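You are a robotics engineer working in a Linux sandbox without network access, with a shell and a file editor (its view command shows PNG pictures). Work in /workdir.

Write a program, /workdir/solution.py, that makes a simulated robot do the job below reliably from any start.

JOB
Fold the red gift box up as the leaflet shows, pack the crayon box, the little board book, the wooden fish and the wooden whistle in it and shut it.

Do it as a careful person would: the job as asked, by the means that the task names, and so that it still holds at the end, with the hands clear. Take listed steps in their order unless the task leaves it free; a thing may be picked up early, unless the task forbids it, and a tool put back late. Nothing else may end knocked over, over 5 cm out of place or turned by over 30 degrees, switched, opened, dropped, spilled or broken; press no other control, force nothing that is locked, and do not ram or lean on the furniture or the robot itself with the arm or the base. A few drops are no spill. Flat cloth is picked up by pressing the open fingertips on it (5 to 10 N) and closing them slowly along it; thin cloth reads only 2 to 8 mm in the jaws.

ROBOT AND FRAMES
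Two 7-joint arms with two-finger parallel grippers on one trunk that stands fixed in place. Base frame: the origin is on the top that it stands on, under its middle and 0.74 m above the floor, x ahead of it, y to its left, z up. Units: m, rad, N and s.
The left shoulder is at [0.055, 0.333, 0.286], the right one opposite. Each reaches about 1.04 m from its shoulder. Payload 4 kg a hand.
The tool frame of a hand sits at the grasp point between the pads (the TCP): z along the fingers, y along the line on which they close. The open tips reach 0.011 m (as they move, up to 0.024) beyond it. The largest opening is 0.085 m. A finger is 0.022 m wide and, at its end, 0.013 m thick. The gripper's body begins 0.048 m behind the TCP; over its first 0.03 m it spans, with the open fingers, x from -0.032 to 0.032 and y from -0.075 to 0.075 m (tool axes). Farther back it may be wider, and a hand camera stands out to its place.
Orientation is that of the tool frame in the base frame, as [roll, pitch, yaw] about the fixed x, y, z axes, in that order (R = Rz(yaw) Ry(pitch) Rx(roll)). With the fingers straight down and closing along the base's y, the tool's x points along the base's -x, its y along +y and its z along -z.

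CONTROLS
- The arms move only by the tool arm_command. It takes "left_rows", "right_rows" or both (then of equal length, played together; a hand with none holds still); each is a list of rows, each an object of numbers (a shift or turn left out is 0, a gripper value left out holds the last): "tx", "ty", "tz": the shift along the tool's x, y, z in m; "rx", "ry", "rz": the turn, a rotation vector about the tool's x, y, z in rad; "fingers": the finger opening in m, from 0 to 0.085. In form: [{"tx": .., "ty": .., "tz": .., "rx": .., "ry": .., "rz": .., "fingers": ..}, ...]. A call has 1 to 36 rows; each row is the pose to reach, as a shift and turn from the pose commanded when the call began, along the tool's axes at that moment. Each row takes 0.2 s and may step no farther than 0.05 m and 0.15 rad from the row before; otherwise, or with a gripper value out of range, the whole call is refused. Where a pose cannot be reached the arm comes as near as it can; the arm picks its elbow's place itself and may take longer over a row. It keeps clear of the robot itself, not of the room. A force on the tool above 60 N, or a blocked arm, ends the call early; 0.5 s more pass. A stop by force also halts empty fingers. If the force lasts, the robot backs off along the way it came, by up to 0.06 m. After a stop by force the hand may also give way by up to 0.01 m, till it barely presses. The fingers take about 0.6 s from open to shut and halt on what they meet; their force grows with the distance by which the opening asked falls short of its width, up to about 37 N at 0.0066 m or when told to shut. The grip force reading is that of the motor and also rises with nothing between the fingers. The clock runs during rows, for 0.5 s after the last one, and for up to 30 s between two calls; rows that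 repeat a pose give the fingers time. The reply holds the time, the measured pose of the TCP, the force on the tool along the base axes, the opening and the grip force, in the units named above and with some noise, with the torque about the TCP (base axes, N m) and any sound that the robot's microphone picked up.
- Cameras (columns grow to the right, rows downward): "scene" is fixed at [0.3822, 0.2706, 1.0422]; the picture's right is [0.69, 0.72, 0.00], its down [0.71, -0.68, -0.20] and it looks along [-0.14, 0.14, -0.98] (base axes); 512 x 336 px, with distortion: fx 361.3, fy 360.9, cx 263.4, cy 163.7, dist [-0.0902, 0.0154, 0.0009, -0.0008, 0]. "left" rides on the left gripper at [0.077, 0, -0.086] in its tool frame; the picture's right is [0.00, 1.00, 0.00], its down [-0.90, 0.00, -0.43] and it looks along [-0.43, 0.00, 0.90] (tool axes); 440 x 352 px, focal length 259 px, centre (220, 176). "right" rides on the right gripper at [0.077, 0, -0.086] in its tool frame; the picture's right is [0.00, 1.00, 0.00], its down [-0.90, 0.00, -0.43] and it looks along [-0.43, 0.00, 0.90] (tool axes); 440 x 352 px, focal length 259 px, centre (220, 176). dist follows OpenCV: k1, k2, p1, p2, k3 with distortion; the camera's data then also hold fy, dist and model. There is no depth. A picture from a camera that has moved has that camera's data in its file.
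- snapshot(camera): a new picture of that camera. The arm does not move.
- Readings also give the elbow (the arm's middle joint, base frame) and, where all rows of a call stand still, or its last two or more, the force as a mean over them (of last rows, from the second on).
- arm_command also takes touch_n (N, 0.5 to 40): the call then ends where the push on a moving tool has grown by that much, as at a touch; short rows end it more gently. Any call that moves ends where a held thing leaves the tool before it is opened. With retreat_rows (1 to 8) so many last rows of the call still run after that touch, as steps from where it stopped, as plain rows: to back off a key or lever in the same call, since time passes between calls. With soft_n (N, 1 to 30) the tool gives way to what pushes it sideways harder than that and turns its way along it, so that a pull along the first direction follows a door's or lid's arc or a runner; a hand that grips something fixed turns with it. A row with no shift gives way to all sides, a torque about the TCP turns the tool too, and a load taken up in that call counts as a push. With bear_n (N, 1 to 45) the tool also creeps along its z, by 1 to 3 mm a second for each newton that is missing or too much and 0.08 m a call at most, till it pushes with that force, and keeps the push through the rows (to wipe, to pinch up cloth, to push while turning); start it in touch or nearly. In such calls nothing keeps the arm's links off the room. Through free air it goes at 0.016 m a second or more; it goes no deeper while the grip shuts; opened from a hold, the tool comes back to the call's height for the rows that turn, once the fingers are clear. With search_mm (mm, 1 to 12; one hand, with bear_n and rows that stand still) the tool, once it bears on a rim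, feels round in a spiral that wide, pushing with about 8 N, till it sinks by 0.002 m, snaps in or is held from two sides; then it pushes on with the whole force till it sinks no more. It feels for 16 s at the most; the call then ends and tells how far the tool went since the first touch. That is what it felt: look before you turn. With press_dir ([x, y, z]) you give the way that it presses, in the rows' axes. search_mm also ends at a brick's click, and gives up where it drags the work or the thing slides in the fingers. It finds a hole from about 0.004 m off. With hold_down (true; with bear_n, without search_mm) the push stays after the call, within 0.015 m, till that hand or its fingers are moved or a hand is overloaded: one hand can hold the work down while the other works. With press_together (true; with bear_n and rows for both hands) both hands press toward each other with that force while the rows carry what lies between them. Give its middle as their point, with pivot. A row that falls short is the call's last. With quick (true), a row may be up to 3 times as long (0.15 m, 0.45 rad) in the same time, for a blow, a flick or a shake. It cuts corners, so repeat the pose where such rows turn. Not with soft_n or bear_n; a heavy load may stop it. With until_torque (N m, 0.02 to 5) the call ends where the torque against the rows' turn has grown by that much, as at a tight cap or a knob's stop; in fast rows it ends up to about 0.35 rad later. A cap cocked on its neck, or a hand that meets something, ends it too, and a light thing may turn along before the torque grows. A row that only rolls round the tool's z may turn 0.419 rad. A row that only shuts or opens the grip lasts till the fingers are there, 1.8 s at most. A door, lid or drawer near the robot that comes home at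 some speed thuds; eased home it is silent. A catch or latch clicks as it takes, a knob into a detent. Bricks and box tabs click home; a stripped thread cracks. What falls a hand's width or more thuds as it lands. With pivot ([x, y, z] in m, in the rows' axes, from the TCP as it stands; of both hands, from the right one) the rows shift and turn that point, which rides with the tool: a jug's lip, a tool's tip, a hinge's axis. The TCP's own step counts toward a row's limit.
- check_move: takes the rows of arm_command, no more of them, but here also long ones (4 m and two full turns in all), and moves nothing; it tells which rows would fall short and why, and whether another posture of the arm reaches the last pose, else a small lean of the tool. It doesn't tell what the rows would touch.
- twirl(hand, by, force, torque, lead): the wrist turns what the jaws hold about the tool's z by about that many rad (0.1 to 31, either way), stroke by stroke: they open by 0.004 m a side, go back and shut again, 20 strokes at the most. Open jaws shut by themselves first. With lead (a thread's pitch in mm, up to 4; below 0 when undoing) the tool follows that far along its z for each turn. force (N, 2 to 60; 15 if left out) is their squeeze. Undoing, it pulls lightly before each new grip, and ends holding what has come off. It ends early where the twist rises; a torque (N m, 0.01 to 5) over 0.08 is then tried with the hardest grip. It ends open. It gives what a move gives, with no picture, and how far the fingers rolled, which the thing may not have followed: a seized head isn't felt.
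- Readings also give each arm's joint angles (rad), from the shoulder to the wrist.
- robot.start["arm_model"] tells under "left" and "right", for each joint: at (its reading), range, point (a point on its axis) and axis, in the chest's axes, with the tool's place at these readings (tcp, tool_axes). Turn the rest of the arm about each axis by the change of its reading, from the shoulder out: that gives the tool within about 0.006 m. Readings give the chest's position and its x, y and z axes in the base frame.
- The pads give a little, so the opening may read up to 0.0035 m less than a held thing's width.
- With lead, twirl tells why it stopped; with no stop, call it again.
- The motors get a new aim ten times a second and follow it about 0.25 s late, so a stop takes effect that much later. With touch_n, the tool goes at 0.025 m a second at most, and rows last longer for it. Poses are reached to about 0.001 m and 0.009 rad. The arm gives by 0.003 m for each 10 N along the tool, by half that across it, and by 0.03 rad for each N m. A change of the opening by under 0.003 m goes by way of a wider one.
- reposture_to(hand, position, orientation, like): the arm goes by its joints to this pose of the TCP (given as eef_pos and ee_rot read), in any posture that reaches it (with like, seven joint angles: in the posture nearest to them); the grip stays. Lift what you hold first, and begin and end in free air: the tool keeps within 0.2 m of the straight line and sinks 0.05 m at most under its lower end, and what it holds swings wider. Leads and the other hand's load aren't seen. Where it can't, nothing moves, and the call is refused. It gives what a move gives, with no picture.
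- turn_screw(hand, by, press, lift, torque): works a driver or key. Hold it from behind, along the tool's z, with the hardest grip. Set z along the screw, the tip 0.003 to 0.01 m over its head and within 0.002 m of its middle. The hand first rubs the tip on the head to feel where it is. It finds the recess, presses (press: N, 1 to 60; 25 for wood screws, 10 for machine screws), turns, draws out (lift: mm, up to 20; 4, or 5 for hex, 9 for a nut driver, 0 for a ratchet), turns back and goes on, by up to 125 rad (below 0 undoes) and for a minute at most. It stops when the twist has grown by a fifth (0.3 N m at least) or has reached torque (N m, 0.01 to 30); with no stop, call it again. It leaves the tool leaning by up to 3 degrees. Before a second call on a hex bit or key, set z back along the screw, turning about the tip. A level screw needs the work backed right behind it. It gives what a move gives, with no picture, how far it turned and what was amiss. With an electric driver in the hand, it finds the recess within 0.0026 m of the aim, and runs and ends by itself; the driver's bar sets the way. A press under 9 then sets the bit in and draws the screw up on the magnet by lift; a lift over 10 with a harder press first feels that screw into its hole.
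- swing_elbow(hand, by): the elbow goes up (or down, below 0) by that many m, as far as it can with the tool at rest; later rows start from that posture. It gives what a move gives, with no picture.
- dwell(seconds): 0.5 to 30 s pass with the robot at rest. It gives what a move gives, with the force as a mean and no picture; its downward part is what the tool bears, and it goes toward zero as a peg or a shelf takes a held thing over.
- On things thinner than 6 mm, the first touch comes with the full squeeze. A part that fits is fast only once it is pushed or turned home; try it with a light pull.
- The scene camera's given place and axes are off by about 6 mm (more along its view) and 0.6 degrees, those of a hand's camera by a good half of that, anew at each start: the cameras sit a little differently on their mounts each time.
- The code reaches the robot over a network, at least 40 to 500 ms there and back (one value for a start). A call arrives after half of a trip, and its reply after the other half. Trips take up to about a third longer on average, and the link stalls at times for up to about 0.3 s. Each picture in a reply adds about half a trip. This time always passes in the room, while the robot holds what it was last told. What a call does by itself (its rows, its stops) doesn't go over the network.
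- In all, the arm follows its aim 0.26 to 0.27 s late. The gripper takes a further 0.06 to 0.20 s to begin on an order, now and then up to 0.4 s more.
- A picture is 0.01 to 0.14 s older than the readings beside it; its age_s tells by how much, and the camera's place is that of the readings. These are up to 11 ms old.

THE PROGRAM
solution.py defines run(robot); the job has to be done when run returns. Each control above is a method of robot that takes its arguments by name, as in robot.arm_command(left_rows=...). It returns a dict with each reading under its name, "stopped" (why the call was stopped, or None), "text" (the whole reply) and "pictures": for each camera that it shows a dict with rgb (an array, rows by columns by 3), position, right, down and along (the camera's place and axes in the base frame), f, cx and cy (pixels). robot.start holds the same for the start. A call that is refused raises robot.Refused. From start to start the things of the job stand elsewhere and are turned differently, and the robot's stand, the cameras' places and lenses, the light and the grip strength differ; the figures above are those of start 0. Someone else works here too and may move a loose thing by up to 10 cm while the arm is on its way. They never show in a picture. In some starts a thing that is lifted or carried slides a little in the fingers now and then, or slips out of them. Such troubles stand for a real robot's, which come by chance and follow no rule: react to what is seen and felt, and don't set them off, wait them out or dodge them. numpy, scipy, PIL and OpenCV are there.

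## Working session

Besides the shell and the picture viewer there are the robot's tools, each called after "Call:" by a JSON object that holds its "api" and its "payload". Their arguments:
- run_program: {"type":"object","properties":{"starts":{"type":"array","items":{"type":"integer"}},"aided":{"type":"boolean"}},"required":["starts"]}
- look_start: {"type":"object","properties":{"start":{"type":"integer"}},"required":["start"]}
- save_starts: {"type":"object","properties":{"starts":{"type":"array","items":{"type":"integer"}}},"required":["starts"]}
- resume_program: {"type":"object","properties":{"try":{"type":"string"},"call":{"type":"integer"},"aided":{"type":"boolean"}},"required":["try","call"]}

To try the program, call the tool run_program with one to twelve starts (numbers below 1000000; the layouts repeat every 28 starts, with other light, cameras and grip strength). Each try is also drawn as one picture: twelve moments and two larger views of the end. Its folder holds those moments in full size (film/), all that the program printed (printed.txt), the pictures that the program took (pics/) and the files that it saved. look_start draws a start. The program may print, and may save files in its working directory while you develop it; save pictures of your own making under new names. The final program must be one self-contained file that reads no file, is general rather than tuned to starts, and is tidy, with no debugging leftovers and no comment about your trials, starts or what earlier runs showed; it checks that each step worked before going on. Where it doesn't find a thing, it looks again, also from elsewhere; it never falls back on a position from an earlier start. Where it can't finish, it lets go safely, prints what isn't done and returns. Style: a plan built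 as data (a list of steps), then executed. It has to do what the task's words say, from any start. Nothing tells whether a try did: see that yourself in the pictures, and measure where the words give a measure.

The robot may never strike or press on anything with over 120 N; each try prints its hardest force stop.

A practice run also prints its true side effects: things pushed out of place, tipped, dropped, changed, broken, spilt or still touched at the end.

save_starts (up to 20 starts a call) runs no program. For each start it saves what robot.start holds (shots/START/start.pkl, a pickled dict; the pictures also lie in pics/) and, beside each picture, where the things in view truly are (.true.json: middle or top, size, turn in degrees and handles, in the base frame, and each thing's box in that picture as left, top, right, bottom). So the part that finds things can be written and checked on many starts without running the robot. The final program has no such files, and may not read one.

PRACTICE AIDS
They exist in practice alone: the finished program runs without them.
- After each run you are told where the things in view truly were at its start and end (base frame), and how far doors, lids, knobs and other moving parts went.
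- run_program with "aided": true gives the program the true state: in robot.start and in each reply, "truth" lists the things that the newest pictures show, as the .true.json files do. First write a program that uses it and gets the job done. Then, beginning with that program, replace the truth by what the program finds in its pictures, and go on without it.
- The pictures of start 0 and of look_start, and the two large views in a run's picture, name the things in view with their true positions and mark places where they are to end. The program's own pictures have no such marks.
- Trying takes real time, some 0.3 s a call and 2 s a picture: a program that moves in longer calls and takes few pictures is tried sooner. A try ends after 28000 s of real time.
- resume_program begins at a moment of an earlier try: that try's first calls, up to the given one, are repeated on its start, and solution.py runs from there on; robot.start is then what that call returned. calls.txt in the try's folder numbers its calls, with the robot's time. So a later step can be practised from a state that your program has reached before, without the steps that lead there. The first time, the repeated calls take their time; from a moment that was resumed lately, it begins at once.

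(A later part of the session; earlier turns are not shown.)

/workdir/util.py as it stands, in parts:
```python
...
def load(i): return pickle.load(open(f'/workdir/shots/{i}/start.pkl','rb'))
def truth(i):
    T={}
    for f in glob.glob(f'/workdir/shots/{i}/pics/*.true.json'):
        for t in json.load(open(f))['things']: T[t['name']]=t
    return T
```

```bash
cd /workdir && cat strokes.py
```

```text
from core import *
TIP=0.0239
def corner(point,R,toward):
    """TCP pose with the shut tips' edge that faces `toward` at point"""
    s=np.sign(R[:,0]@toward)
    return point-R@vec(s*0.011,0,TIP),R,0.0
def pad(point,R,opening):
    return point-R@vec(0,0,reach(opening)),R,opening
def pinch(u,side,opening,lean=0.0):
    R=tool(side*X,np.sign(u)*X,lean)
    return vec(u,-0.059,0.024)-R@vec(0,0,TIP),R,opening
def up(pose,dz): return (pose[0]+dz*Z,*pose[1:])
def best(b,P,options,hands=HANDS):
    L=[(float(b.arm[h].slack(*arrays(densify([w[0]]+w)))),i,h) for i,w in enumerate(P.way(o) for o in options) for h in hands]
    return max(L)
BLOCK=np.array([[x,y,0] for x in (-.011,.011) for y in (-.00625,.00625)])
def against(point,push,R,wide=0.00625):
    """shut fingertips, their middle level with point, touching the plane through point that faces -push"""
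    stand=((BLOCK*vec(1,wide/0.00625,1))@R.T@push).max()
    return point-push*stand-R@vec(0,0,TIP),R,0.0
def swing(hinge,out,fold,r,a):
    """a point on the back of a panel turned by a from `out` toward `fold`, and the way it is pushed"""
    n=fold*cos(a)-out*sin(a)
    return hinge+r*(out*cos(a)+fold*sin(a))-0.0015*n,n
def bearing(s,az): return vec(s*cos(az),sin(az),0)
def back_ear(s,a):
    p,n=swing(vec(s*.095,.059,0.03),s*X,-Y,np.interp(a,[0,60],[0.049,0.04]),a)
    c,lam,d=(np.interp(a,[-25,0,30,60,90,120,155],t) for t in ([-25,-30,-40,-60,-80,-90,-90],[40,35,30,24,19,19,22],[-25,-35,-55,-80,-90,-90,-90]))
    return against(p,n,tool(bearing(s,c),bearing(s,d),lam))
def front_ear(s,a,side=1):
    p,n=swing(vec(s*.095,-.059,0.042),s*X,Y,0.036,a)
    return against(p,n,tool(-Y),0.014)
def wing(s,a):
    p,n=swing(vec(s*.087,.057,0.095),s*X,-Y,0.034,a)
    c,lam,d=(np.interp(a,[-20,0,30,60,90,120,150],t) for t in ([0,0,-20,-40,-65,-80,-90],[15,15,15,17,21,25,30],[10,0,-10,-40,-60,-80,-95]))
    return against(p,n,tool(bearing(s,c),bearing(s,d),lam))
def shift(pose,d): return (pose[0]+d,*pose[1:])
def spun(way):
    return [(p,R*vec(-1,-1,1),o) for p,R,o in way]
def world(Q,way):
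    p,R=arrays(way); c,s=cos(Q[:,2]),sin(Q[:,2]); T=np.zeros((len(Q),3,3)); T[:,0,0]=T[:,1,1]=c; T[:,0,1]=-s; T[:,1,0]=s; T[:,2,2]=1
    return p@np.swapaxes(T,1,2)+np.c_[Q[:,:2],0*c][:,None],T[:,None]@R
def rate(arms,Q,holds,strokes):
    """best score per box pose, and the choice (holder, hold, variants)"""
    def alone(h,way):
        P,R=world(Q,way); c,r=arms[h].balls(P,R); o=arms[other(h)].shoulder
        post=np.minimum((np.linalg.norm(c[...,:2],axis=-1)-r-0.05).min((1,2)),(np.linalg.norm(c[...,:2]-o[:2],axis=-1)-r-0.07).min((1,2)))
        return np.minimum(arms[h].slack(P,R),post*8),(c,r)
    S=[];C=[]
    for H in HANDS:
        W=[[alone(other(H),w) for w in ways] for ways in strokes]
        for i,hold in enumerate(holds):
            sc,hb=alone(H,[hold]); pick=[]
            for ways in W:
                t=[]
                for s,(c,r) in ways:
                    ok=(np.minimum(s,sc)>0); g=np.full(len(Q),-1.0)
                    if ok.any(): g[ok]=gap((c[ok],r),(hb[0][ok],hb[1])).min(-1)*8+0.1
                    t.append(np.minimum(s,g))
                sc=np.minimum(sc,np.max(t,0)); pick.append(np.argmax(t,0))
            S.append(sc); C.append((H,i,np.array(pick).T))
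    k=np.argmax(S,0)
    return np.max(S,0),lambda n:(C[k[n]][0],C[k[n]][1],C[k[n]][2][n])
def show(arms,holds,strokes,xs=(0.32,0.27,0.22),ys=np.arange(0.2,-0.21,-0.1),yaws=np.arange(-180,180,15)):
    Q=np.array([(x,y,a) for x in xs for y in ys for a in yaws]); S,_=rate(arms,Q,holds,strokes); S=S.reshape(len(xs),len(ys),-1)
    for i,x in enumerate(xs): print(x,'|'.join(''.join('.' if v<0.08 else str(min(9,int(v*20))) for v in row) for row in S[i]))
def wall_holds(s): return [pinch(-s*0.06,c,0.03,l) for c in (1,-1) for l in (0,10)]
def ears(s):
    return wall_holds(s),[[[back_ear(s,a) for a in np.linspace(-25,155,13)]],[[front_ear(s,a) for a in np.linspace(-35,155,13)]]]
def relocate(b,P,Q):
    n=2+int(abs(Q[2]-P.yaw)/15); T=np.linspace([P.x,P.y,P.yaw],Q,n); path=[Place(*q) for q in T]
    opts=[(float(b.arm[h].slack(*arrays([q.way([pinch(u,s,0)])[0] for q in path]))),h,u,s) for h in HANDS for u in (-.035,.035) for s in (1,-1)]
    sl,h,u,s=max(opts)
    if sl<0.1:
        M=T[n//2]; P=relocate(b,P,M); return relocate(b,P,(Q[0],Q[1],Q[2]-M[2]+P.yaw))
    b.travel(h,P.way([pinch(u,s,0.035)])[0]); b.grip(h,0.0)
    b.move(h,[up(q.way([pinch(u,s,0)])[0],0.0003) for q in path],step=0.02)
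    b.grip(h,0.03); b.move(h,[up(b.here(h),0.08)]); b.rest(h)
    return path[-1]
def choose(b,P,stage,tag):
    S,c=rate(b.arm,np.array([[P.x,P.y,P.yaw]]),*stage); H,i,pick=c(0); print(tag,'score %.2f'%S[0],H,i,pick)
    return H,other(H),P.way([stage[0][i]])[0],[P.way(w[k]) for w,k in zip(stage[1],pick)]
def side_at(s,c,out,z,lean=0): return corner(vec(s*(0.0982+out),0,z),tool(c*s*X,s*X,lean),-s*X)
def side_lift(s,c,r=0.124,z0=0.0003):
    return [side_at(s,c,q*cos(k),z0*cos(k)+q*sin(k),np.interp(k,[0,40,70],[0,8,30])) for k,q in ((k,r-np.interp(k,[0,20,70],[0.003,0.004,0.004])) for k in range(0,71,10))]
def side_over(s,c,a,r=0.042):
    """a: the inner wall's direction, 90 = straight up"""
    p,n=swing(vec(s*0.095,0,0.06),s*X,Z,r,a)
    return against(p,n,tool(c*s*X,s*X,np.interp(a,[90,150],[22,0])))
def side_up(s,c):
    return [side_at(s,c,0.102*cos(k),0.102*sin(k),30) for k in (70,80)]+[side_over(s,c,a) for a in range(95,201,15)]
def side(s):
    return wall_holds(s),[[side_lift(s,c)+side_up(s,c) for c in (1,-1)]]
def jaws(s,inner,outer,z,v=-0.015):
    o=outer-inner
    return vec(s*(inner+outer)/2,v,z+reach(o)),tool(-Y),o
def roll(s):
    return [jaws(s,*w) for w in ((.058,.058,.068),(.058,.075,.068),(.058,.092,.068),(.058,.108,.068),(.058,.108,.055),(.058,.1005,.046),(.06,.1005,.034),(.069,.1005,.03),(.078,.1,.03),(.085,.1,.03),(.092,.0975,.03))]
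def seat(s,z): return vec(s*0.094,-0.012,z+TIP),tool(-Y),0.0
def side_up(s,c):
    return [side_at(s,c,0.102*cos(k),0.102*sin(k),30) for k in (70,80)]+[side_over(s,c,a) for a in range(95,171,15)]
def side(s):
    return wall_holds(s),[[side_lift(s,c)+side_up(s,c)+roll(s) for c in (1,-1)]]
LID_V,LID_Z=0.062,0.0605
def wing_at(s,r,v,z,opening,pitch=40):
    """open jaws from the side; the front pad's leading corner r beyond the wing's crease, v behind the lid, at height z"""
    R=tool(-s*X,s*X,pitch)
    return vec(s*(0.087+r),LID_V+v+opening/2,z)-R@vec(0.011,0,reach(opening)),R,opening
def wing(s,last=0.009):
    return [wing_at(s,*w) for w in ((.036,.03,.1,.045),(.036,0,.1,.045),(.033,-.016,.1,.045),(.018,-.029,.105,.045),(.004,-.032,.125,.045),(-.008,-.031,.148,.04),(-.02,-.024,.15,.028),(-.024,-.015,.15,.017),(-.024,.0015-last,.15,last))]
def wings(s): return wall_holds(s),[[wing(s),spun(wing(s))]]
def lid_point(phi,r,tau=0,b=0,u=0):
    return vec(u,LID_V-r*sin(phi)-b*sin(phi+tau),LID_Z+r*cos(phi)+b*cos(phi+tau))
def twist_at(s,c,phi,tau,opening=0.0,depth=0.018,side=0):
    R=turn(X,phi+tau)@tool(c*X,X,s*side)
    return lid_point(phi,0.114,tau,depth,s*0.035)-R@vec(0,0,TIP),R,opening
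def twist(s,c,side=0): return [twist_at(s,c,2-20*t,80*t,side=side) for t in np.linspace(0,1,9)]
def twists(s): return wall_holds(s),[[twist(s,c,sd) for c in (1,-1) for sd in (0,25)]]
def vblock(c,phi,tau,b,u=0,gap=0.0):
    """vertical jaws: the front tip on the tuck b from its crease, the rear one on the lid at the same height"""
    front=lid_point(phi,0.114,tau,b,u); r=min((front[2]-LID_Z)/cos(phi),0.114); rear=lid_point(phi,r)
    o=min(rear[1]-front[1]+0.003+gap,0.085)
    return vec(u,front[1]-0.0015+o/2,front[2]+0.0015+reach(o)),tool(c*X),o
def vform(s,c): return [vblock(c,-6,t,0.034,s*0.03,g) for t,g in ((20,.02),(40,.015),(60,.01),(80,.005),(95,.002),(112,0))]
def vswing(s,c): return [vblock(c,p,t,b,s*0.03) for p,t,b in ((0,112,.035),(10,112,.035),(20,112,.035),(30,112,.035),(40,112,.035),(48,112,.034),(55,112,.032),(62,112,.028),(68,110,.02),(75,105,.012))]
def tucks(s): return wall_holds(s),twists(s)[1]+[[vform(s,c)+vswing(s,c)[:1] for c in (1,-1)]]
def wing_pinch(s,a,opening=0.0,pitch=15):
    T=turn(Z,-s*a); R=T@tool(s*X,s*X,pitch)
    return vec(s*0.087,LID_V-0.002,0.136)+T@vec(s*0.031,0,0)-R@vec(0,0,TIP),R,opening
def wing_twist(s,pitch=15,top=100): return [wing_pinch(s,a,0.0,pitch) for a in np.linspace(0,top,11)]
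def wing(s,last=0.009):
    return [wing_at(s,*w,pitch=45) for w in ((.05,-.018,.112,.045),(.028,-.024,.112,.045),(.012,-.033,.112,.045),(-.006,-.034,.112,.045),(-.018,-.027,.112,.033),(-.024,-.016,.112,.019),(-.024,.0015-last,.112,last))]
def mid_holds(s): return [pinch(-s*u,c,0.03,l) for c in (1,-1) for u,l in ((0.025,10),(0.025,20),(0.04,10))]
def wings(s): return mid_holds(s),[[wing_twist(s,15),spun(wing_twist(s,30))],[wing(s),spun(wing(s))]]
def lid_face(phi,r,u):
    hinge=vec(u,np.interp(phi,[0,30],[0.063,0.0585]),LID_Z)
    return hinge+r*vec(0,-sin(phi),cos(phi))+0.0015*vec(0,cos(phi),sin(phi))
def tuck_face(phi,tau,b,u):
    a=phi+tau
    return lid_face(phi,0.114,u)-0.0015*vec(0,cos(phi),sin(phi))+b*vec(0,-sin(a),cos(a))+0.0015*vec(0,cos(a),sin(a))
def span(c,rear,front):
    d=rear-front; o=min(float(np.linalg.norm(d)),OPEN); R=tool(c*X,-Y,np.degrees(np.arctan2(d[2],d[1])))
    return (rear+front)/2-R@vec(0,0,reach(o)),R,o
def vswing(s,c):
    u=s*0.03
    return [span(c,lid_face(p,0.114-a,u),tuck_face(p,t,b,u)) for p,t,a,b in ((0,112,.013,.035),(15,112,.022,.035),(30,112,.032,.035),(42,113,.042,.034),(52,114,.05,.033),(60,114,.052,.032),(66,113,.052,.031),(72,110,.052,.029))]
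def vshut(s,c):
    u=s*0.03
    return [span(c,lid_face(p,0.062,u),lid_face(p,0.062,u)+o*vec(0,-cos(l),-sin(l))) for p,o,l in ((73,.064,5),(74,.075,0),(80,.075,0),(85,.075,0),(90,.075,0),(93,.075,0))]
def back_stop(u=0.0,v=0.0615,lean=40):
    R=tool(Y,Y,lean)
    return vec(u,v,0.045)-R@vec(-0.011,0,reach(0.06)),R,0.06
def twist(s,c,side=0): return [twist_at(s,c,2-13*t,78*t,side=side) for t in np.linspace(0,1,9)]
def vform(s,c): return [vblock(c,-6,t,0.034,s*0.015,g) for t,g in ((20,.02),(40,.015),(60,.01),(80,.005),(95,.002),(112,0))]
def closing():
    return [back_stop()],[[twist(s,c,sd) for s,sd in ((0,0),(1,25),(-1,25)) for c in (1,-1)],[vform(0,c)+vswing(0,c)+vshut(0,c) for c in (1,-1)]]
def vswing(s,c):
    u=s*0.03
    return [span(c,lid_face(p,0.114-a,u),tuck_face(p,t,b,u)) for p,t,a,b in ((0,114,.014,.035),(10,115,.024,.035),(20,116,.04,.035),(30,117,.054,.035),(42,118,.066,.034),(52,118,.072,.033),(60,118,.074,.032),(66,117,.074,.031),(72,114,.074,.029))]
def vshut(s,c):
    u=s*0.03
    return [span(c,lid_face(p,r,u),lid_face(p,r,u)+o*vec(0,-cos(l),-sin(l))) for p,r,o,l in ((73,.042,.078,4),(74,.05,.085,0),(80,.058,.085,0),(85,.062,.085,0),(90,.062,.085,0),(93,.062,.085,0))]
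def rim_hold(s,lean=25,v=0.0):
    R=tool(s*X,s*X,lean)
    return vec(s*0.094,v,0.0615+0.0057*sin(lean)/cos(lean))-R@vec(-0.011,0,reach(0.06)),R,0.06
def vee(c,u,phi,tau,b,o):
    front=tuck_face(phi,tau,b,u); p=lid_face(phi,0,u); d=lid_face(phi,1,u)-p
    r=(front-p)@d; h=np.linalg.norm(front-p-r*d)
    return span(c,p+d*(r-np.sqrt(max(o*o-h*h,0))),front)[:2]+(o,)
def vform(s,c):
    u=s*0.03; out=[]
    for t,lean in ((20,0),(40,0),(60,0),(80,-4),(95,-10)):
        R=tool(c*X,-Y,lean); out.append((tuck_face(-6,t,0.035,u)+turn(X,lean)@Y*0.02-R@vec(0,0,reach(0.04)),R,0.04))
    return out+[vee(c,u,-4,112,0.036,0.04)]
def vswing(s,c):
    return [vee(c,s*0.03,*w) for w in ((0,112,.036,.04),(15,112,.036,.04),(30,112,.036,.04),(42,113,.035,.05),(52,114,.034,.05),(60,114,.033,.05),(66,113,.032,.05),(72,110,.03,.05))]
def vshut(s,c):
    u=s*0.03
    return [span(c,lid_face(p,0.064,u),lid_face(p,0.064,u)+o*vec(0,-cos(l),-sin(l)))[:2]+(o,) for p,o,l in ((73,.062,5),(74,.075,0),(80,.075,0),(85,.075,0),(90,.075,0),(93,.075,0))]
def closing(s):
    return [rim_hold(-s,l) for l in (25,35)],[[twist(s,c,sd) for sd in (0,25) for c in (1,-1)],[vform(s,c)+vswing(s,c)+vshut(s,c) for c in (1,-1)]]
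def vform(s,c):
    u=s*0.03; R=tool(c*X)
    return [(tuck_face(-6,t,0.034,u)+Y*0.018-R@vec(0,0,reach(0.036)),R,0.036) for t in (20,40,60,80,95)]+[vee(c,u,-4,112,0.0345,0.036)]
def vswing(s,c):
    return [vee(c,s*0.03,*w) for w in ((0,112,.0345,.036),(15,112,.0345,.036),(30,112,.036,.042),(42,113,.035,.05),(52,114,.034,.05),(60,114,.033,.05),(66,113,.032,.05),(72,110,.03,.05))]
def closing(s):
    return [rim_hold(-s,l) for l in (25,35)],[[vform(s,c)+vswing(s,c)+vshut(s,c) for c in (1,-1)]]
```

```bash
cd /workdir && cat aid.py mock.py card.py util.py
```

```text
from core import *
np.set_printoptions(precision=4,suppress=True,linewidth=200)
class Aided(Body):
    def __init__(s,robot):
        super().__init__(robot); s.T={}; s.note(robot.start); s.n=0
    def note(s,r):
        for t in (r.get('truth') or []): s.T[t['name'].replace('red gift box ','')]=t
        if r.get('truth'): s.seen=r['truth']
    def call(s,name,**k):
        r=super().call(name,**k); s.note(r); s.n+=1
        if r.get('stopped') and 'touch_n' not in k and 'left the tool' not in r['stopped']: print('STOP',r['stopped'][:90])
        if 'short' in r['text']: print('SHORT',[l[:200] for l in r['text'].split('\n') if 'short' in l])
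        while s.sounds: print('SOUND',s.sounds.pop(0)[:100])
        return r
    def place(s):
        b=s.T['red gift box']; c=vec(*b['centre'][:2],0)
        yaw=b['yaw']
        w=s.T.get('front wall') or s.T['back wall']; sg=1 if 'front wall' in s.T else -1
        P=Place(c[0],c[1],yaw)
        if sg*P.local(w['pivot'])[1]>0: P=Place(c[0],c[1],yaw+180)
        return P
    def now(s):
        return ' '.join(''.join(w[0] for w in t['name'].split()[3:])+'=%d'%round(t['now']) for t in s.seen if 'now' in t and round(t['now']))
    def bw(s):
        for t in s.seen:
            if t['name'].endswith('back wall'): return t['now']
        for t in s.seen:
            if t['name'].endswith('box lid'): return round(float(np.degrees(np.arccos((np.linalg.norm(np.array(t['pivot'][:2])-s.T['red gift box']['centre'][:2])-0.059)/0.059))))
    def say(s,tag,h=None,P=None):
        b=s.T['red gift box']
        f='' if h is None else ' F'+str(((P.R.T if P else np.eye(3))@s.force(h)).round(1))
        print(f"[{s.n}] {tag}{f} | {s.now()} | {b['centre'][0]} {b['centre'][1]} {b['yaw']} t{b['tilt']}")
"""kinematic stand-in: python mock.py START  -> runs solution.run, checks row limits and joint slack"""
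import sys, numpy as np, runpy, copy
from scipy.spatial.transform import Rotation as Rot
from util import load, truth
import core
class Refused(Exception): pass
class Mock:
    Refused=Refused
    def __init__(s,i):
        s.start=load(abs(i))
        if i<0:
            for h,y in (('left',.5),('right',-.5)): s.start[h+'_eef_pos']=[.33,y,.32]; s.start[h+'_ee_rot']=[np.pi,0,0]
        i=abs(i); s.start['truth']=list(truth(i).values()); s.s={k:v for k,v in s.start.items() if k!='pictures'}; s.s['text']=''; s.s['stopped']=None
        s.arm={h:core.Arm(s.start,h) for h in core.HANDS}; s.n=0
    def rep(s): s.n+=1; return dict(s.s,pictures={})
    def arm_command(s,**k):
        for h in core.HANDS:
            rows=k.get(h+'_rows')
            if not rows: continue
            assert 1<=len(rows)<=36
            p=np.array(s.s[h+'_eef_pos']); R=Rot.from_euler('xyz',s.s[h+'_ee_rot']).as_matrix(); lp,lR=p,R; W=[(p,R)]
            for r in rows:
                q=p+R@[r.get(n,0) for n in('tx','ty','tz')]; Q=R@Rot.from_rotvec([r.get(n,0) for n in('rx','ry','rz')]).as_matrix()
                assert np.linalg.norm(q-lp)<=0.05 and np.linalg.norm(core.rotvec(lR.T@Q))<=0.15,'step'
                if 'fingers' in r: assert 0<=r['fingers']<=0.085; s.s[h+'_opening']=r['fingers']
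                lp,lR=q,Q; W.append((q,Q))
            A=core.arrays(W); sl=float(s.arm[h].slack(*A)); o=core.other(h)
            g=core.gap(s.arm[h].balls(*A),s.arm[o].balls(np.array(s.s[o+'_eef_pos']),Rot.from_euler('xyz',s.s[o+'_ee_rot']).as_matrix())).min()
            if sl<0.08 or g<0.012: print(f'   !! call {s.n+1} {h} slack {sl:.2f} gap {g:.3f} q',np.round(s.arm[h].posture(*A)[0][-1],2))
            s.s[h+'_eef_pos']=list(lp); s.s[h+'_ee_rot']=list(Rot.from_matrix(lR).as_euler('xyz'))
            s.s[h+'_contact_force']=[0,0,k.get('bear_n',0)]
        return s.rep()
    def dwell(s,seconds): assert .5<=seconds<=30; return s.rep()
    def snapshot(s,camera): return dict(s.rep(),pictures={camera:s.start['pictures'][camera]})
if __name__=='__main__':
    import io,contextlib
    m=Mock(int(sys.argv[1])); f=io.StringIO()
    try:
        with contextlib.redirect_stdout(f): runpy.run_path(sys.argv[2] if len(sys.argv)>2 else 'solution.py')['run'](m)
    finally:
        print('\n'.join(l for l in f.getvalue().split('\n') if not l.startswith('[')))
    print('calls',m.n)
from core import *
def _card():
    """name: (parent, a point on the crease, the way the panel runs from it, outline), flat, in mm"""
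    def across(u0,v0,v1): return [(-u0,v0),(u0,v0),(u0,v1),(-u0,v1)]
    C={'base':(None,(0,0),Y,across(98.2,-59,59)),
       'front':('base',(0,-59),-Y,across(95,-119,-59)),
       'back':('base',(0,59),Y,across(95,59,118)),
       'lid':('back',(0,118),Y,across(87,118,232)),
       'tuck':('lid',(0,232),Y,[(-82,232),(82,232),(82,263),(76,279),(60,285),(-60,285),(-76,279),(-82,263)])}
    for s in (1,-1):
        m=lambda pts,t=1:[(s*a,t*b) for a,b in pts]
        ear=[(95,62),(149,62),(149,101),(125,116),(95,116)]
        C['front ear',s]=('front',(s*95,0),s*X,m(ear,-1)); C['back ear',s]=('back',(s*95,0),s*X,m(ear))
        C['wing',s]=('lid',(s*87,0),s*X,m([(87,120),(112,131),(129,150),(137,170),(137,210),(87,228)]))
        C['outer',s]=('base',(s*98.2,0),s*X,m([(98.2,-60.5),(157.2,-60.5),(157.2,60.5),(98.2,60.5)]))
        C['top',s]=(('outer',s),(s*157.2,0),s*X,m([(157.2,-56),(164.2,-56),(164.2,56),(157.2,56)]))
        C['inner',s]=(('top',s),(s*164.2,0),s*X,m([(164.2,-56),(222,-53),(222,53),(164.2,56)]))
    return {k:(p,vec(*h,1.5)/1000,d,np.array(o,float)/1000) for k,(p,h,d,o) in C.items()}
CARD=_card()
def folded(angles):
    out={}
    for k,(parent,h,d,o) in CARD.items():
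        if parent is None: out[k]=(np.eye(3),np.zeros(3)); continue
        R,t=out[parent]; Q=turn(np.cross(d,Z),angles.get(k,0))
        out[k]=(R@Q,R@(h-Q@h)+t)
    return out
def cloud(o):
    r=reach(o); pts=[]
    def slab(h0,h1,x0,x1,ya0,ya1,yb0,yb1,n=4):
        for t in np.linspace(0,1,max(2,int((h1-h0)/n)+1)):
            lo,hi=ya0+(ya1-ya0)*t,yb0+(yb1-yb0)*t
            for x in np.linspace(x0,x1,max(2,int((x1-x0)/n)+1)):
                for y in np.linspace(lo,hi,max(2,int((hi-lo)/n)+1)):
                    pts.append((x,y,r*1000-(h0+(h1-h0)*t))); pts.append((x,-y,r*1000-(h0+(h1-h0)*t)))
    w=o*500; hc=r*1000+37
    slab(0,7,-11,11,w,w,w+6.25,w+6.25,2); n=len(pts)
    slab(7,42,-11,11,w,w,w+13,w+13); slab(44,57,-13,13,w,w,min(w+31,75),min(w+31,75))
    slab(42,max(hc,43),-19.5,19.5,w,w*.6,w+14,w*.6+16)
    slab(hc,hc+11,-19.5,19.5,w*.6,w*.3,w*.6+16,w*.3+20); slab(hc,hc+60,-19.5,19.5,60,56,75,70)
    slab(hc+13,hc+30,-20,20,0,0,22,36,5); slab(hc+30,hc+70,-32,32,0,0,36,42,6)
    slab(hc+45,hc+90,-56,-30,0,0,20,20,6); slab(hc+48,hc+150,45,95,0,0,25,45,8)
    slab(hc+70,hc+260,-40,40,0,0,40,40,10)
    return np.array(pts)/1000,n
_c={}
def dists(pose,angles):
    p,R,o=pose
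    if o not in _c: _c[o]=cloud(o)
    pts,n=_c[o]; W=pts@R.T+p; out={'table':W[:,2].min()*1000}
    for k,(Q,t) in folded(angles).items():
        L=(W-t)@Q; poly=CARD[k][3]; e=np.roll(poly,-1,0)-poly; nr=unit(np.stack([e[:,1],-e[:,0]],1))
        nr*=np.sign(((poly-poly.mean(0))*nr).sum(1))[:,None]
        d2=(L[:,:2]@nr.T-(poly*nr).sum(1)).max(1); dz=np.abs(L[:,2]-0.0015)-0.0015
        d=np.where((d2>0)&(dz>0),np.hypot(d2,dz),np.maximum(d2,dz))
        out[k]=d.min()*1000
        if d[n:].min()<d[:n].min()-0.0003 and d.min()<0.003: out[k]=(d.min()*1000,'body')
    return out
def report(tag,pose,angles,lim=8):
    D=dists(pose,angles); f=lambda v:v[0] if isinstance(v,tuple) else v
    print(tag,' '.join(f"{k if isinstance(k,str) else k[0]+'+-'[k[1]<0]}:{f(v):.0f}{'b'*isinstance(v,tuple)}" for k,v in D.items() if f(v)<lim))
def between(a,b):
    from scipy.spatial import cKDTree
    W=[]
    for p,R,o in (a,b):
        if o not in _c: _c[o]=cloud(o)
        W.append(_c[o][0]@R.T+p)
    return cKDTree(W[0]).query(W[1])[0].min()*1000
import numpy as np, cv2, pickle, json, glob
def project(cam, P):
    P=np.asarray(P,float)
    d=P-np.asarray(cam['position'])
    z=d@np.asarray(cam['along']); zz=np.where(z>1e-4,z,np.nan)
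    x=d@np.asarray(cam['right'])/zz; y=d@np.asarray(cam['down'])/zz
    if 'dist' in cam:
        k1,k2,p1,p2,k3=cam['dist']
        r2=x*x+y*y; r2=np.where(r2<1.6,r2,np.nan)
        s=1+k1*r2+k2*r2*r2+k3*r2**3
        x,y=x*s+2*p1*x*y+p2*(r2+2*x*x), y*s+p1*(r2+2*y*y)+2*p2*x*y
    return np.stack([cam['f']*x+cam['cx'], cam.get('fy',cam['f'])*y+cam['cy']],-1)
def topdown(cam,x0,x1,y0,y1,res,z=0.0):
    xs=np.arange(x1,x0,-res); ys=np.arange(y1,y0,-res)
    X,Y=np.meshgrid(xs,ys,indexing='ij')
    uv=np.nan_to_num(project(cam,np.stack([X,Y,np.full_like(X,z)],-1)),nan=-10).astype(np.float32)
    return cv2.remap(np.ascontiguousarray(cam['rgb']),uv[...,0],uv[...,1],cv2.INTER_CUBIC)
def load(i): return pickle.load(open(f'/workdir/shots/{i}/start.pkl','rb'))
def truth(i):
    T={}
    for f in glob.glob(f'/workdir/shots/{i}/pics/*.true.json'):
        for t in json.load(open(f))['things']: T[t['name']]=t
    return T
```

```bash
cd /workdir && for r in 021 024 031 032 034 035 042; do echo "=========== $r"; cat runs/${r}_start24/solution.py; done
```

```text
=========== 021
import sys; sys.path.insert(0,'/workdir')
from aid import *
TIP=0.0239
def corner(point,R,toward):
    """TCP pose with the shut tips' edge that faces `toward` at point"""
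    s=np.sign(R[:,0]@toward)
    return point-R@vec(s*0.011,0,TIP),R,0.0
def run(robot):
    b=Aided(robot)
    P=b.place(); print(P)
    u=0.035
    for h in HANDS: b.rest(h)
    b.picture('scene')
    R=tool(-Y,Y,25); hold=(vec(u,0.03,0.003+0.011*sin(25))-R@vec(0,0,reach(0.06)),R,0.06)
    R=tool(Y,Y,25); hold2=(vec(u,0.03,0.003+0.011*sin(25))-R@vec(0,0,reach(0.06)),R,0.06)
    def at(s,z,lean=0): return corner(vec(u,-0.059-s,z),tool(-Y,-Y,lean),Y)
    for h in HANDS: print(h,[round(float(b.arm[h].slack(*arrays(P.way([w])))),2) for w in (hold,hold2,at(.06,0))])
    H,L='left','right'
    hp=P.way([hold2])[0]
    b.travel(H,(hp[0]+0.02*Z,*hp[1:])); b.press(H,hp,38); b.say('held',H,P)
    b.travel(L,P.way([at(0.064,0.012)])[0])
    print(b.move(L,P.way([at(0.064,-0.01)]),step=0.002,touch_n=3), P.local(b.pose(L)[0]))
    z0=b.pose(L)[0][2]-TIP+0.0003
    b.move(L,P.way([at(0.0485,z0)]),step=0.004); b.say('push',L,P)
    for a in (5,10,20,35):
        b.move(L,P.way([at(0.0485*cos(a),z0+0.06*sin(a))]),step=0.004); b.say(a,L,P)
    for s,z in ((0.03,0.038),(0.015,0.043),(0.0015,0.047)):
        b.move(L,P.way([at(s,z,8*(s<0.01))]),step=0.006); b.say(s,L,P)
    def arc(a): return at(0.047*cos(a)+0.0015*sin(a),0.0015+0.047*sin(a)-0.0015*cos(a),np.interp(a,[90,150],[8,20]))
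    b.move(L,P.way([arc(a) for a in range(100,151,10)])); b.say('over',L,P)
    b.wait(25); b.say('held',L,P)
    b.move(L,P.way([arc(a) for a in range(140,89,-10)]+[at(0.015,0.05),at(0.015,0.1)])); b.say('free',L,P)
=========== 024
import sys; sys.path.insert(0,'/workdir')
from aid import *
from strokes import *
def go(b,P,way,hands=HANDS,tag=''):
    sl,i,h=best(b,P,[way],hands); print(tag,h,'slack %.2f'%sl); return h
def run(robot):
    b=Aided(robot)
    P=Place(0.2695,-0.1392,-90)
    H,L='left','right'; sd=-1
    hold=[pad(vec(sd*0.185,0.0,0.003+0.011*sin(15)),tool(c*X,sd*X,15),0.06) for c in (1,-1)]
    sl,i,_=best(b,P,[[w] for w in hold],[H]); print('hold',sl,i)
    hp=P.way([hold[i]])[0]
    b.travel(H,up(hp,0.02)); b.press(H,hp,30); b.say('held',H,P)
    def at(s,z,lean=0,u=sd*0.05): return corner(vec(u,0.059+s,z),tool(Y,Y,lean),-Y)
    r=0.226
    b.travel(L,P.way([at(r+0.008,0.015)])[0])
    st=b.move(L,P.way([at(r+0.008,-0.008)]),step=0.004,touch_n=3)
    z0=b.pose(L)[0][2]-TIP+0.0003
    b.move(L,P.way([at(q*cos(k),z0*cos(k)+q*sin(k),np.interp(k,[0,40,70],[0,10,35])) for k,q in ((k,r-np.interp(k,[0,20,70],[0.003,0.005,0.005])) for k in range(0,71,5))]),step=0.02); b.say(70,L,P)
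    b.move(L,P.way([at(0.2*cos(a),0.2*sin(a),np.interp(a,[70,120],[35,10])) for a in range(70,121,10)])); b.say(120,L,P)
    def arc(r,a): return at(r*cos(a)+0.0015*sin(a),0.0015+r*sin(a)-0.0015*cos(a),10,0)
    b.move(L,P.way([arc(0.1,116),arc(0.048,116)])); b.say('slid',L,P)
    b.move(L,P.way([arc(0.048,a) for a in (126,136,144,150)])); b.say('over',L,P)
    b.wait(25); b.say('held',L,P)
    b.move(L,P.way([arc(0.048,a) for a in (140,125,110)]+[at(0.03,0.05,25,0),at(0.08,0.08,25,0)])); b.say('free',L,P)
    b.rest(L); b.move(H,[up(b.here(H),0.02)]); b.rest(H); b.picture('scene'); b.say('rest')
    for s,Q in ((1,(0.31,-0.16,90)),(-1,(0.31,-0.16,150))):
        P=relocate(b,P,Q)
        H,L,hp,ways=choose(b,P,ears(s),'ears')
        b.travel(H,hp); b.grip(H,0.0)
        for way in ways:
            b.travel(L,shift(way[0],P.R@vec(s*0.03,0,0.01)))
            b.move(L,way); b.say('over',L,P); b.wait(10)
            b.move(L,way[:6:-1]+[shift(way[7],P.R@vec(s*0.03,0,0.02))]); b.say('free',L,P)
        b.rest(L); b.grip(H,0.03); b.rest(H); b.picture('scene'); b.say('rest')
=========== 031
import sys; sys.path.insert(0,'/workdir')
from aid import *
from strokes import *
def press(b,L,P,s):
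    b.move(L,P.way([seat(s,0.09)])); b.move(L,P.way([seat(s,0.066)]))
    for z in (0.059,0.055,0.051):
        b.move(L,P.way([seat(s,z)]),step=0.003); b.say('seat',L,P)
    b.move(L,P.way([seat(s,0.09)])); b.say('free',L,P)
def run(robot):
    b=Aided(robot); P=Place(0.3098,-0.1588,150); s=-1; L='right'; H='left'
    b.asked[H]=0.0
    press(b,L,P,s)
    b.rest(L); b.grip(H,0.03); b.rest(H)
    P=relocate(b,P,(0.31,-0.16,90)); s=1
    S,c=rate(b.arm,np.array([[P.x,P.y,P.yaw]]),*side(s)); H,i,pick=c(0); L=other(H); c=(1,-1)[pick[0]]; print('side',S,H,i,c)
    b.travel(H,P.way([wall_holds(s)[i]])[0]); b.grip(H,0.0); b.move(H,[up(b.here(H),-0.002)]); b.say('pinch',H,P)
    b.travel(L,P.way([side_at(s,c,0.134,0.015)])[0])
    st=b.move(L,P.way([side_at(s,c,0.134,-0.008)]),step=0.004,touch_n=3); z0=b.pose(L)[0][2]-TIP+0.0003
    b.move(L,P.way([side_at(s,c,0.114,z0)]),step=0.002,touch_n=2); r=abs(P.local(b.pose(L)[0])[0])-0.0982-0.011; b.say('edge %.4f %.4f'%(r,z0),L,P)
    b.move(L,P.way(side_lift(s,c,r,z0)+side_up(s,c)),step=0.02); b.picture(L); b.say('up',L,P)
    b.move(L,P.way(roll(s)),step=0.01); b.wait(0.5); b.say('o=%.4f g=%.0f'%(b.opening(L),b.last[L+'_finger_force']),L,P)
    b.move(L,P.way([jaws(s,.092,.0975,.004)]),step=0.003); b.say('slid %.4f'%(b.pose(L)[0][2]-TIP),L,P)
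    b.move(L,P.way([jaws(s,.08,.11,.02)])); b.move(L,[up(b.here(L),0.07)]); b.say('free',L,P)
    press(b,L,P,s)
    b.rest(L); b.grip(H,0.03); b.rest(H); b.picture('scene'); b.say('rest')
=========== 032
import sys; sys.path.insert(0,'/workdir')
from aid import *
from strokes import *
def press(b,L,P,s):
    b.move(L,P.way([seat(s,0.09)])); b.move(L,P.way([seat(s,0.066)]))
    for z in (0.057,0.052):
        b.move(L,P.way([seat(s,z)]),step=0.003); b.say('seat',L,P)
    b.move(L,P.way([seat(s,0.09)])); b.say('free',L,P)
def run(robot):
    b=Aided(robot); P=Place(0.31,-0.16,90); s=1; L='left'; H='right'
    b.asked[H]=0.0; b.asked[L]=0.0
    def rep(t): b.say('%s o=%.4f g=%.0f'%(t,b.opening(L),b.last[L+'_finger_force']),L,P)
    b.move(L,P.way(roll(s)[:5]),step=0.01); rep('a')
    for w in ((.058,.1005,.046),(.06,.1005,.034),(.064,.1005,.022),(.07,.1005,.014),(.077,.1,.012),(.084,.1,.012),(.0945,.0955,.012)):
        b.move(L,P.way([jaws(s,*w)]),step=0.005); rep(str(w))
    b.wait(3); rep('w')
    b.move(L,P.way([jaws(s,.0915,.0985,.012)])); rep('light')
    b.move(L,P.way([jaws(s,.0915,.0985,.003)]),step=0.003); rep('slid')
    b.move(L,P.way([jaws(s,.08,.11,.012)])); rep('open'); b.move(L,[up(b.here(L),0.07)]); b.say('free',L,P)
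    press(b,L,P,s)
    b.rest(L); b.grip(H,0.03); b.rest(H); b.picture('scene'); b.say('rest')
=========== 034
import sys; sys.path.insert(0,'/workdir')
from aid import *
from strokes import *
def ang(b):
    return ' '.join('%s=%d'%(k,round(b.T[n]['now'])) for k,n in (('bw','back wall'),('lid','lid'),('tuck','tuck flap'),('rw','right lid wing'),('lw','left lid wing')) if n in b.T and any(t is b.T[n] for t in b.seen))
def run(robot):
    b=Aided(robot); P=Place(0.312,-0.163,90)
    def rep(t,L):
        B=b.T['red gift box']; print(f'[{b.n}] {t} o={b.opening(L):.4f} g={b.last[L+"_finger_force"]:.0f} F',(P.R.T@b.force(L)).round(1),ang(b),B['centre'][:2],B['yaw'],B['tilt'])
    for s,Q in ((-1,(0.315,-0.11,165)),(1,(0.315,-0.11,-30))):
        P=relocate(b,P,Q)
        H,L,hp,(tw,way)=choose(b,P,wings(s),'wing')
        b.travel(H,hp); b.grip(H,0.0); b.move(H,[up(b.here(H),-0.0015)])
        b.travel(L,(*tw[0][:2],0.04)); b.picture(L); b.grip(L,0.0); rep('pinched',L)
        b.move(L,tw[:6]); rep('half',L); b.move(L,tw[6:]); rep('twisted',L)
        b.move(L,tw[:6:-1]); b.grip(L,0.04); b.move(L,[up(b.here(L),0.05)]); rep('let go',L)
        b.travel(L,shift(way[0],P.R@vec(s*0.02,0.0,0.01)))
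        for i,w in enumerate(way):
            b.move(L,[w],step=0.01)
            if i in(4,): b.picture(L)
            rep(i,L)
        b.wait(8); rep('held',L)
        b.move(L,[(P.way([w])[0][0],way[0][1],w[2]) for w in [wing_at(s,-0.02,-0.062,0.112,0.075,45),wing_at(s,0.05,-0.062,0.16,0.075,45)]]); rep('free',L)
        b.rest(L); b.grip(H,0.03); b.rest(H); b.picture('scene'); rep('rest',L)
=========== 035
import sys; sys.path.insert(0,'/workdir')
from aid import *
from strokes import *
def ang(b):
    return ' '.join('%s=%d'%(k,round(b.T[n]['now'])) for k,n in (('bw','back wall'),('lid','lid'),('tuck','tuck flap'),('rw','right lid wing'),('lw','left lid wing')) if n in b.T and any(t is b.T[n] for t in b.seen))
def run(robot):
    b=Aided(robot); P=Place(0.316,-0.111,-30); s=1
    def rep(t,L):
        B=b.T['red gift box']; print(f'[{b.n}] {t} o={b.opening(L):.4f} g={b.last[L+"_finger_force"]:.0f} F',(P.R.T@b.force(L)).round(1),ang(b),B['centre'][:2],B['yaw'],B['tilt'])
    H,L,hp,(tw,way)=choose(b,P,tucks(s),'tuck')
    b.travel(H,hp); b.grip(H,0.0); b.move(H,[up(b.here(H),-0.0015)])
    b.travel(L,(*tw[0][:2],0.04)); b.picture(L); b.grip(L,0.0); rep('pinched',L)
    b.move(L,tw[:5]); rep('half',L); b.move(L,tw[5:]); rep('twisted',L)
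    b.move(L,tw[:4:-1]); b.grip(L,0.04); p,R,o=b.here(L); b.move(L,[(p-0.06*R[:,2],R,o)]); rep('let go',L)
    b.travel(L,up(way[0],0.02)); b.picture(L)
    for i,w in enumerate(way):
        b.move(L,[w],step=0.01); rep(i,L)
    b.picture(L)
    b.grip(H,0.03); p,R,o=b.here(H); b.move(H,[(p-0.06*R[:,2],R,o)]); b.rest(H); rep('alone',L)
    c=np.sign((P.R.T@way[0][1])[0,0])
    for i,w in enumerate(P.way(vswing(s,c))):
        b.move(L,[w],step=0.01); rep(i,L)
        if i in (4,6,8): b.picture(L)
    p,R,o=P.way([vblock(c,75,105,.02,s*0.03)])[0]
    for z in (0.075,0.068,0.063,0.06):
        b.move(L,[(vec(p[0],p[1],z+reach(o)),R,o)],step=0.005); rep(z,L)
    b.wait(5); b.move(L,[up(b.here(L),0.01)],step=0.005); rep('up',L); b.move(L,[up(b.here(L),0.05)]); rep('up',L); b.picture(L)
    b.rest(L); b.picture('scene'); rep('rest',L)
=========== 042
import sys; sys.path.insert(0,'/workdir')
from aid import *
from strokes import *
def ang(b):
    return ' '.join('%s=%d'%(k,round(b.T[n]['now'])) for k,n in (('bw','back wall'),('lid','lid'),('tuck','tuck flap')) if n in b.T and any(t is b.T[n] for t in b.seen))
def run(robot):
    b=Aided(robot); P=Place(0.316,-0.111,-30); s=1; H,L='left','right'
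    def rep(t,L):
        B=b.T['red gift box']; print(f'[{b.n}] {t} o={b.opening(L):.4f} F',(P.R.T@b.force(L)).round(1),ang(b),B['centre'][:2],B['yaw'],B['tilt'])
    c=np.sign((P.R.T@b.pose(L)[1])[0,0]); b.asked[H]=0.0; b.asked[L]=0.036
    b.move(L,P.way([vee(c,0.03,-4,120,0.0335,0.036)]),step=0.01); rep('deep',L); b.wait(5)
    b.move(L,P.way(vform(s,c)[3:1:-1])+[up(P.way(vform(s,c))[2],0.04)],step=0.01); rep('let go',L)
    b.rest(L); b.grip(H,0.03); b.rest(H)
    P=relocate(b,P,(0.315,-0.04,-10)); s=0; c=1
    stop,away=P.way([back_stop(v=0.061),back_stop(v=0.1)])
    b.travel(H,shift(away,P.R@vec(0,0.02,0.02))); b.move(H,[away])
    way=P.way(vform(s,c)[2:])
    b.travel(L,up(way[0],0.02)); b.picture(L)
    for i,w in enumerate(way):
        b.move(L,[w],step=0.01); rep(i,L)
    for i,w in enumerate(P.way(vswing(s,c)+vshut(s,c))):
        b.move(L,[w],step=0.01); rep(i,L)
        if i==1: b.move(H,[stop],step=0.02)
        if i in (7,9,13): b.picture(L)
    b.wait(10); rep('held',L); b.move(L,[up(b.here(L),0.008)],step=0.005); rep('up',L); b.move(L,[up(b.here(L),0.05)]); rep('up',L); b.picture(L)
    b.wait(20); rep('later',L)
    b.move(H,[away]); b.rest(L); b.rest(H); b.picture('scene'); rep('rest',L)
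```

```bash
cd /workdir && python -c "
from util import *
for k,t in truth(24).items(): print(k,t)
s=load(24); print(s.keys()); print({k:(v if k!='rgb' else v.shape) for k,v in s['pictures']['left'].items()}); print(s['text'])
" | cut -c1-420; ls runs/032_start24 runs/032_start24/pics | head -50
```

```text
red gift box {'name': 'red gift box', 'centre': [0.237, -0.106, 0.002], 'size': [0.196, 0.118, 0.003], 'yaw': 101.0, 'tilt': 0, 'foot_top_z': [0.0, 0.003]}
crayon box {'name': 'crayon box', 'centre': [0.267, 0.136, 0.009], 'size': [0.078, 0.046, 0.017], 'yaw': -35.0, 'tilt': 0, 'foot_top_z': [0.0, 0.017]}
red gift box inside {'name': 'red gift box inside', 'top': [0.234, -0.107, 0.003], 'size': [0.152, 0.091], 'yaw': 101.0}
little board book {'name': 'little board book', 'centre': [0.087, 0.101, 0.009], 'size': [0.054, 0.054, 0.017], 'yaw': -121.0, 'tilt': 0, 'foot_top_z': [0.0, 0.017]}
wooden fish {'name': 'wooden fish', 'centre': [0.274, 0.302, 0.009], 'size': [0.066, 0.036, 0.017], 'yaw': 110.0, 'tilt': 0, 'foot_top_z': [0.0, 0.017]}
wooden whistle {'name': 'wooden whistle', 'centre': [-0.005, 0.179, 0.009], 'size': [0.082, 0.02, 0.017], 'yaw': -171.0, 'tilt': 0, 'foot_top_z': [0.0, 0.017]}
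red gift box front wall {'name': 'red gift box front wall', 'centre': [0.324, -0.089, 0.002], 'moves': 'turns', 'axis': [0.2, -0.98, 0.0], 'pivot': [0.295, -0.094, 0.002], 'now': 0.0, 'shut_open': [90.0, 0.0]}
red gift box left front ear {'name': 'red gift box left front ear', 'centre': [0.347, -0.207, 0.002], 'handles': [[0.347, -0.229, 0.002]], 'moves': 'turns', 'axis': [-0.98, -0.2, 0.0], 'pivot': [0.344, -0.181, 0.002], 'now': -0.0, 'shut_open': [90.0, 0.0]}
red gift box right front ear {'name': 'red gift box right front ear', 'centre': [0.299, 0.03, 0.002], 'handles': [[0.291, 0.05, 0.002]], 'moves': 'turns', 'axis': [0.98, 0.2, 0.0], 'pivot': [0.306, 0.005, 0.002], 'now': -0.0, 'shut_open': [90.0, 0.0]}
red gift box left outer wall {'name': 'red gift box left outer wall', 'centre': [0.263, -0.231, 0.002], 'moves': 'turns', 'axis': [-0.98, -0.2, 0.0], 'pivot': [0.257, -0.202, 0.002], 'now': -0.0, 'shut_open': [90.0, 0.0]}
red gift box left wall top {'name': 'red gift box left wall top', 'centre': [0.269, -0.264, 0.002], 'moves': 'turns', 'axis': [-0.98, -0.2, 0.0], 'pivot': [0.269, -0.26, 0.002], 'now': 0.0, 'shut_open': [90.0, 0.0]}
red gift box right outer wall {'name': 'red gift box right outer wall', 'centre': [0.212, 0.02, 0.002], 'moves': 'turns', 'axis': [0.98, 0.2, 0.0], 'pivot': [0.218, -0.01, 0.002], 'now': -0.0, 'shut_open': [90.0, 0.0]}
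red gift box left inner wall {'name': 'red gift box left inner wall', 'centre': [0.276, -0.295, 0.002], 'handles': [[0.28, -0.316, 0.002]], 'moves': 'turns', 'axis': [-0.98, -0.2, 0.0], 'pivot': [0.27, -0.267, 0.002], 'now': 0.0, 'shut_open': [90.0, 0.0]}
red gift box right wall top {'name': 'red gift box right wall top', 'centre': [0.206, 0.052, 0.002], 'moves': 'turns', 'axis': [0.98, 0.2, 0.0], 'pivot': [0.206, 0.048, 0.002], 'now': -0.0, 'shut_open': [90.0, 0.0]}
red gift box back wall {'name': 'red gift box back wall', 'centre': [0.151, -0.123, 0.002], 'moves': 'turns', 'axis': [-0.2, 0.98, 0.0], 'pivot': [0.18, -0.118, 0.002], 'now': -0.0, 'shut_open': [90.0, 0.0]}
red gift box right inner wall {'name': 'red gift box right inner wall', 'centre': [0.199, 0.083, 0.002], 'handles': [[0.195, 0.104, 0.002]], 'moves': 'turns', 'axis': [0.98, 0.2, 0.0], 'pivot': [0.205, 0.055, 0.002], 'now': 0.0, 'shut_open': [90.0, 0.0]}
dict_keys(['stopped', 'text', 'time_s', 'left_eef_pos', 'left_ee_rot', 'left_contact_force', 'left_torque', 'left_opening', 'left_finger_force', 'left_joint angles', 'left_elbow', 'right_eef_pos', 'right_ee_rot', 'right_contact_force', 'right_torque', 'right_opening', 'right_finger_force', 'right_joint angles', 'right_elbow', 'chest position', 'chest axes', 'pictures', 'arm_model'])
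{'position': array([0.4178, 0.3857, 0.3254]), 'right': array([5.e-04, 1.e+00, 1.e-04]), 'down': array([ 9.029e-01, -5.000e-04,  4.299e-01]), 'along': array([ 4.299e-01, -2.000e-04, -9.029e-01]), 'f': 259.1, 'cx': 220.0, 'cy': 176.0, 'age_s': 0.07, 'rgb': (352, 440, 3)}
time_s: 0.0
left_eef_pos: [0.4941, 0.386, 0.2391]
left_ee_rot: [3.141, 0.0, 3.142]
left_contact_force: [0.4, -0.2, 0.2]
left_torque: [-0.01, -0.02, 0.02]
left_opening: 0.085
left_finger_force: 0.1
left_joint angles: [0.628, 0.579, 1.213, 1.656, -0.562, 1.304, -2.456]
left_elbow: [0.2554, 0.1979, 0.6324]
right_eef_pos: [0.4502, -0.0941, 0.2338]
right_ee_rot: [-3.141, 0.0, 3.142]
right_contact_force: [-0.5, 0.8, 0.8]
right_torque: [0.0, 0.01, 0.03]
right_opening: 0.0851
right_finger_force: 0.1
right_joint angles: [0.22, 0.461, -0.482, 1.564, 0.225, 1.171, 2.395]
right_elbow: [0.2403, -0.2992, 0.6636]
chest position: [-0.0, 0.0, 0.2859]
chest axes: [[1.0, -0.0002, 0.0], [0.0002, 1.0, 0.0], [0.0, 0.0, 1.0]]
runs/032_start24:
calls.txt
film
film.png
pics
printed.txt
solution.py

runs/032_start24/pics:
213_left.json
213_left.png
238_scene.json
238_scene.png
```

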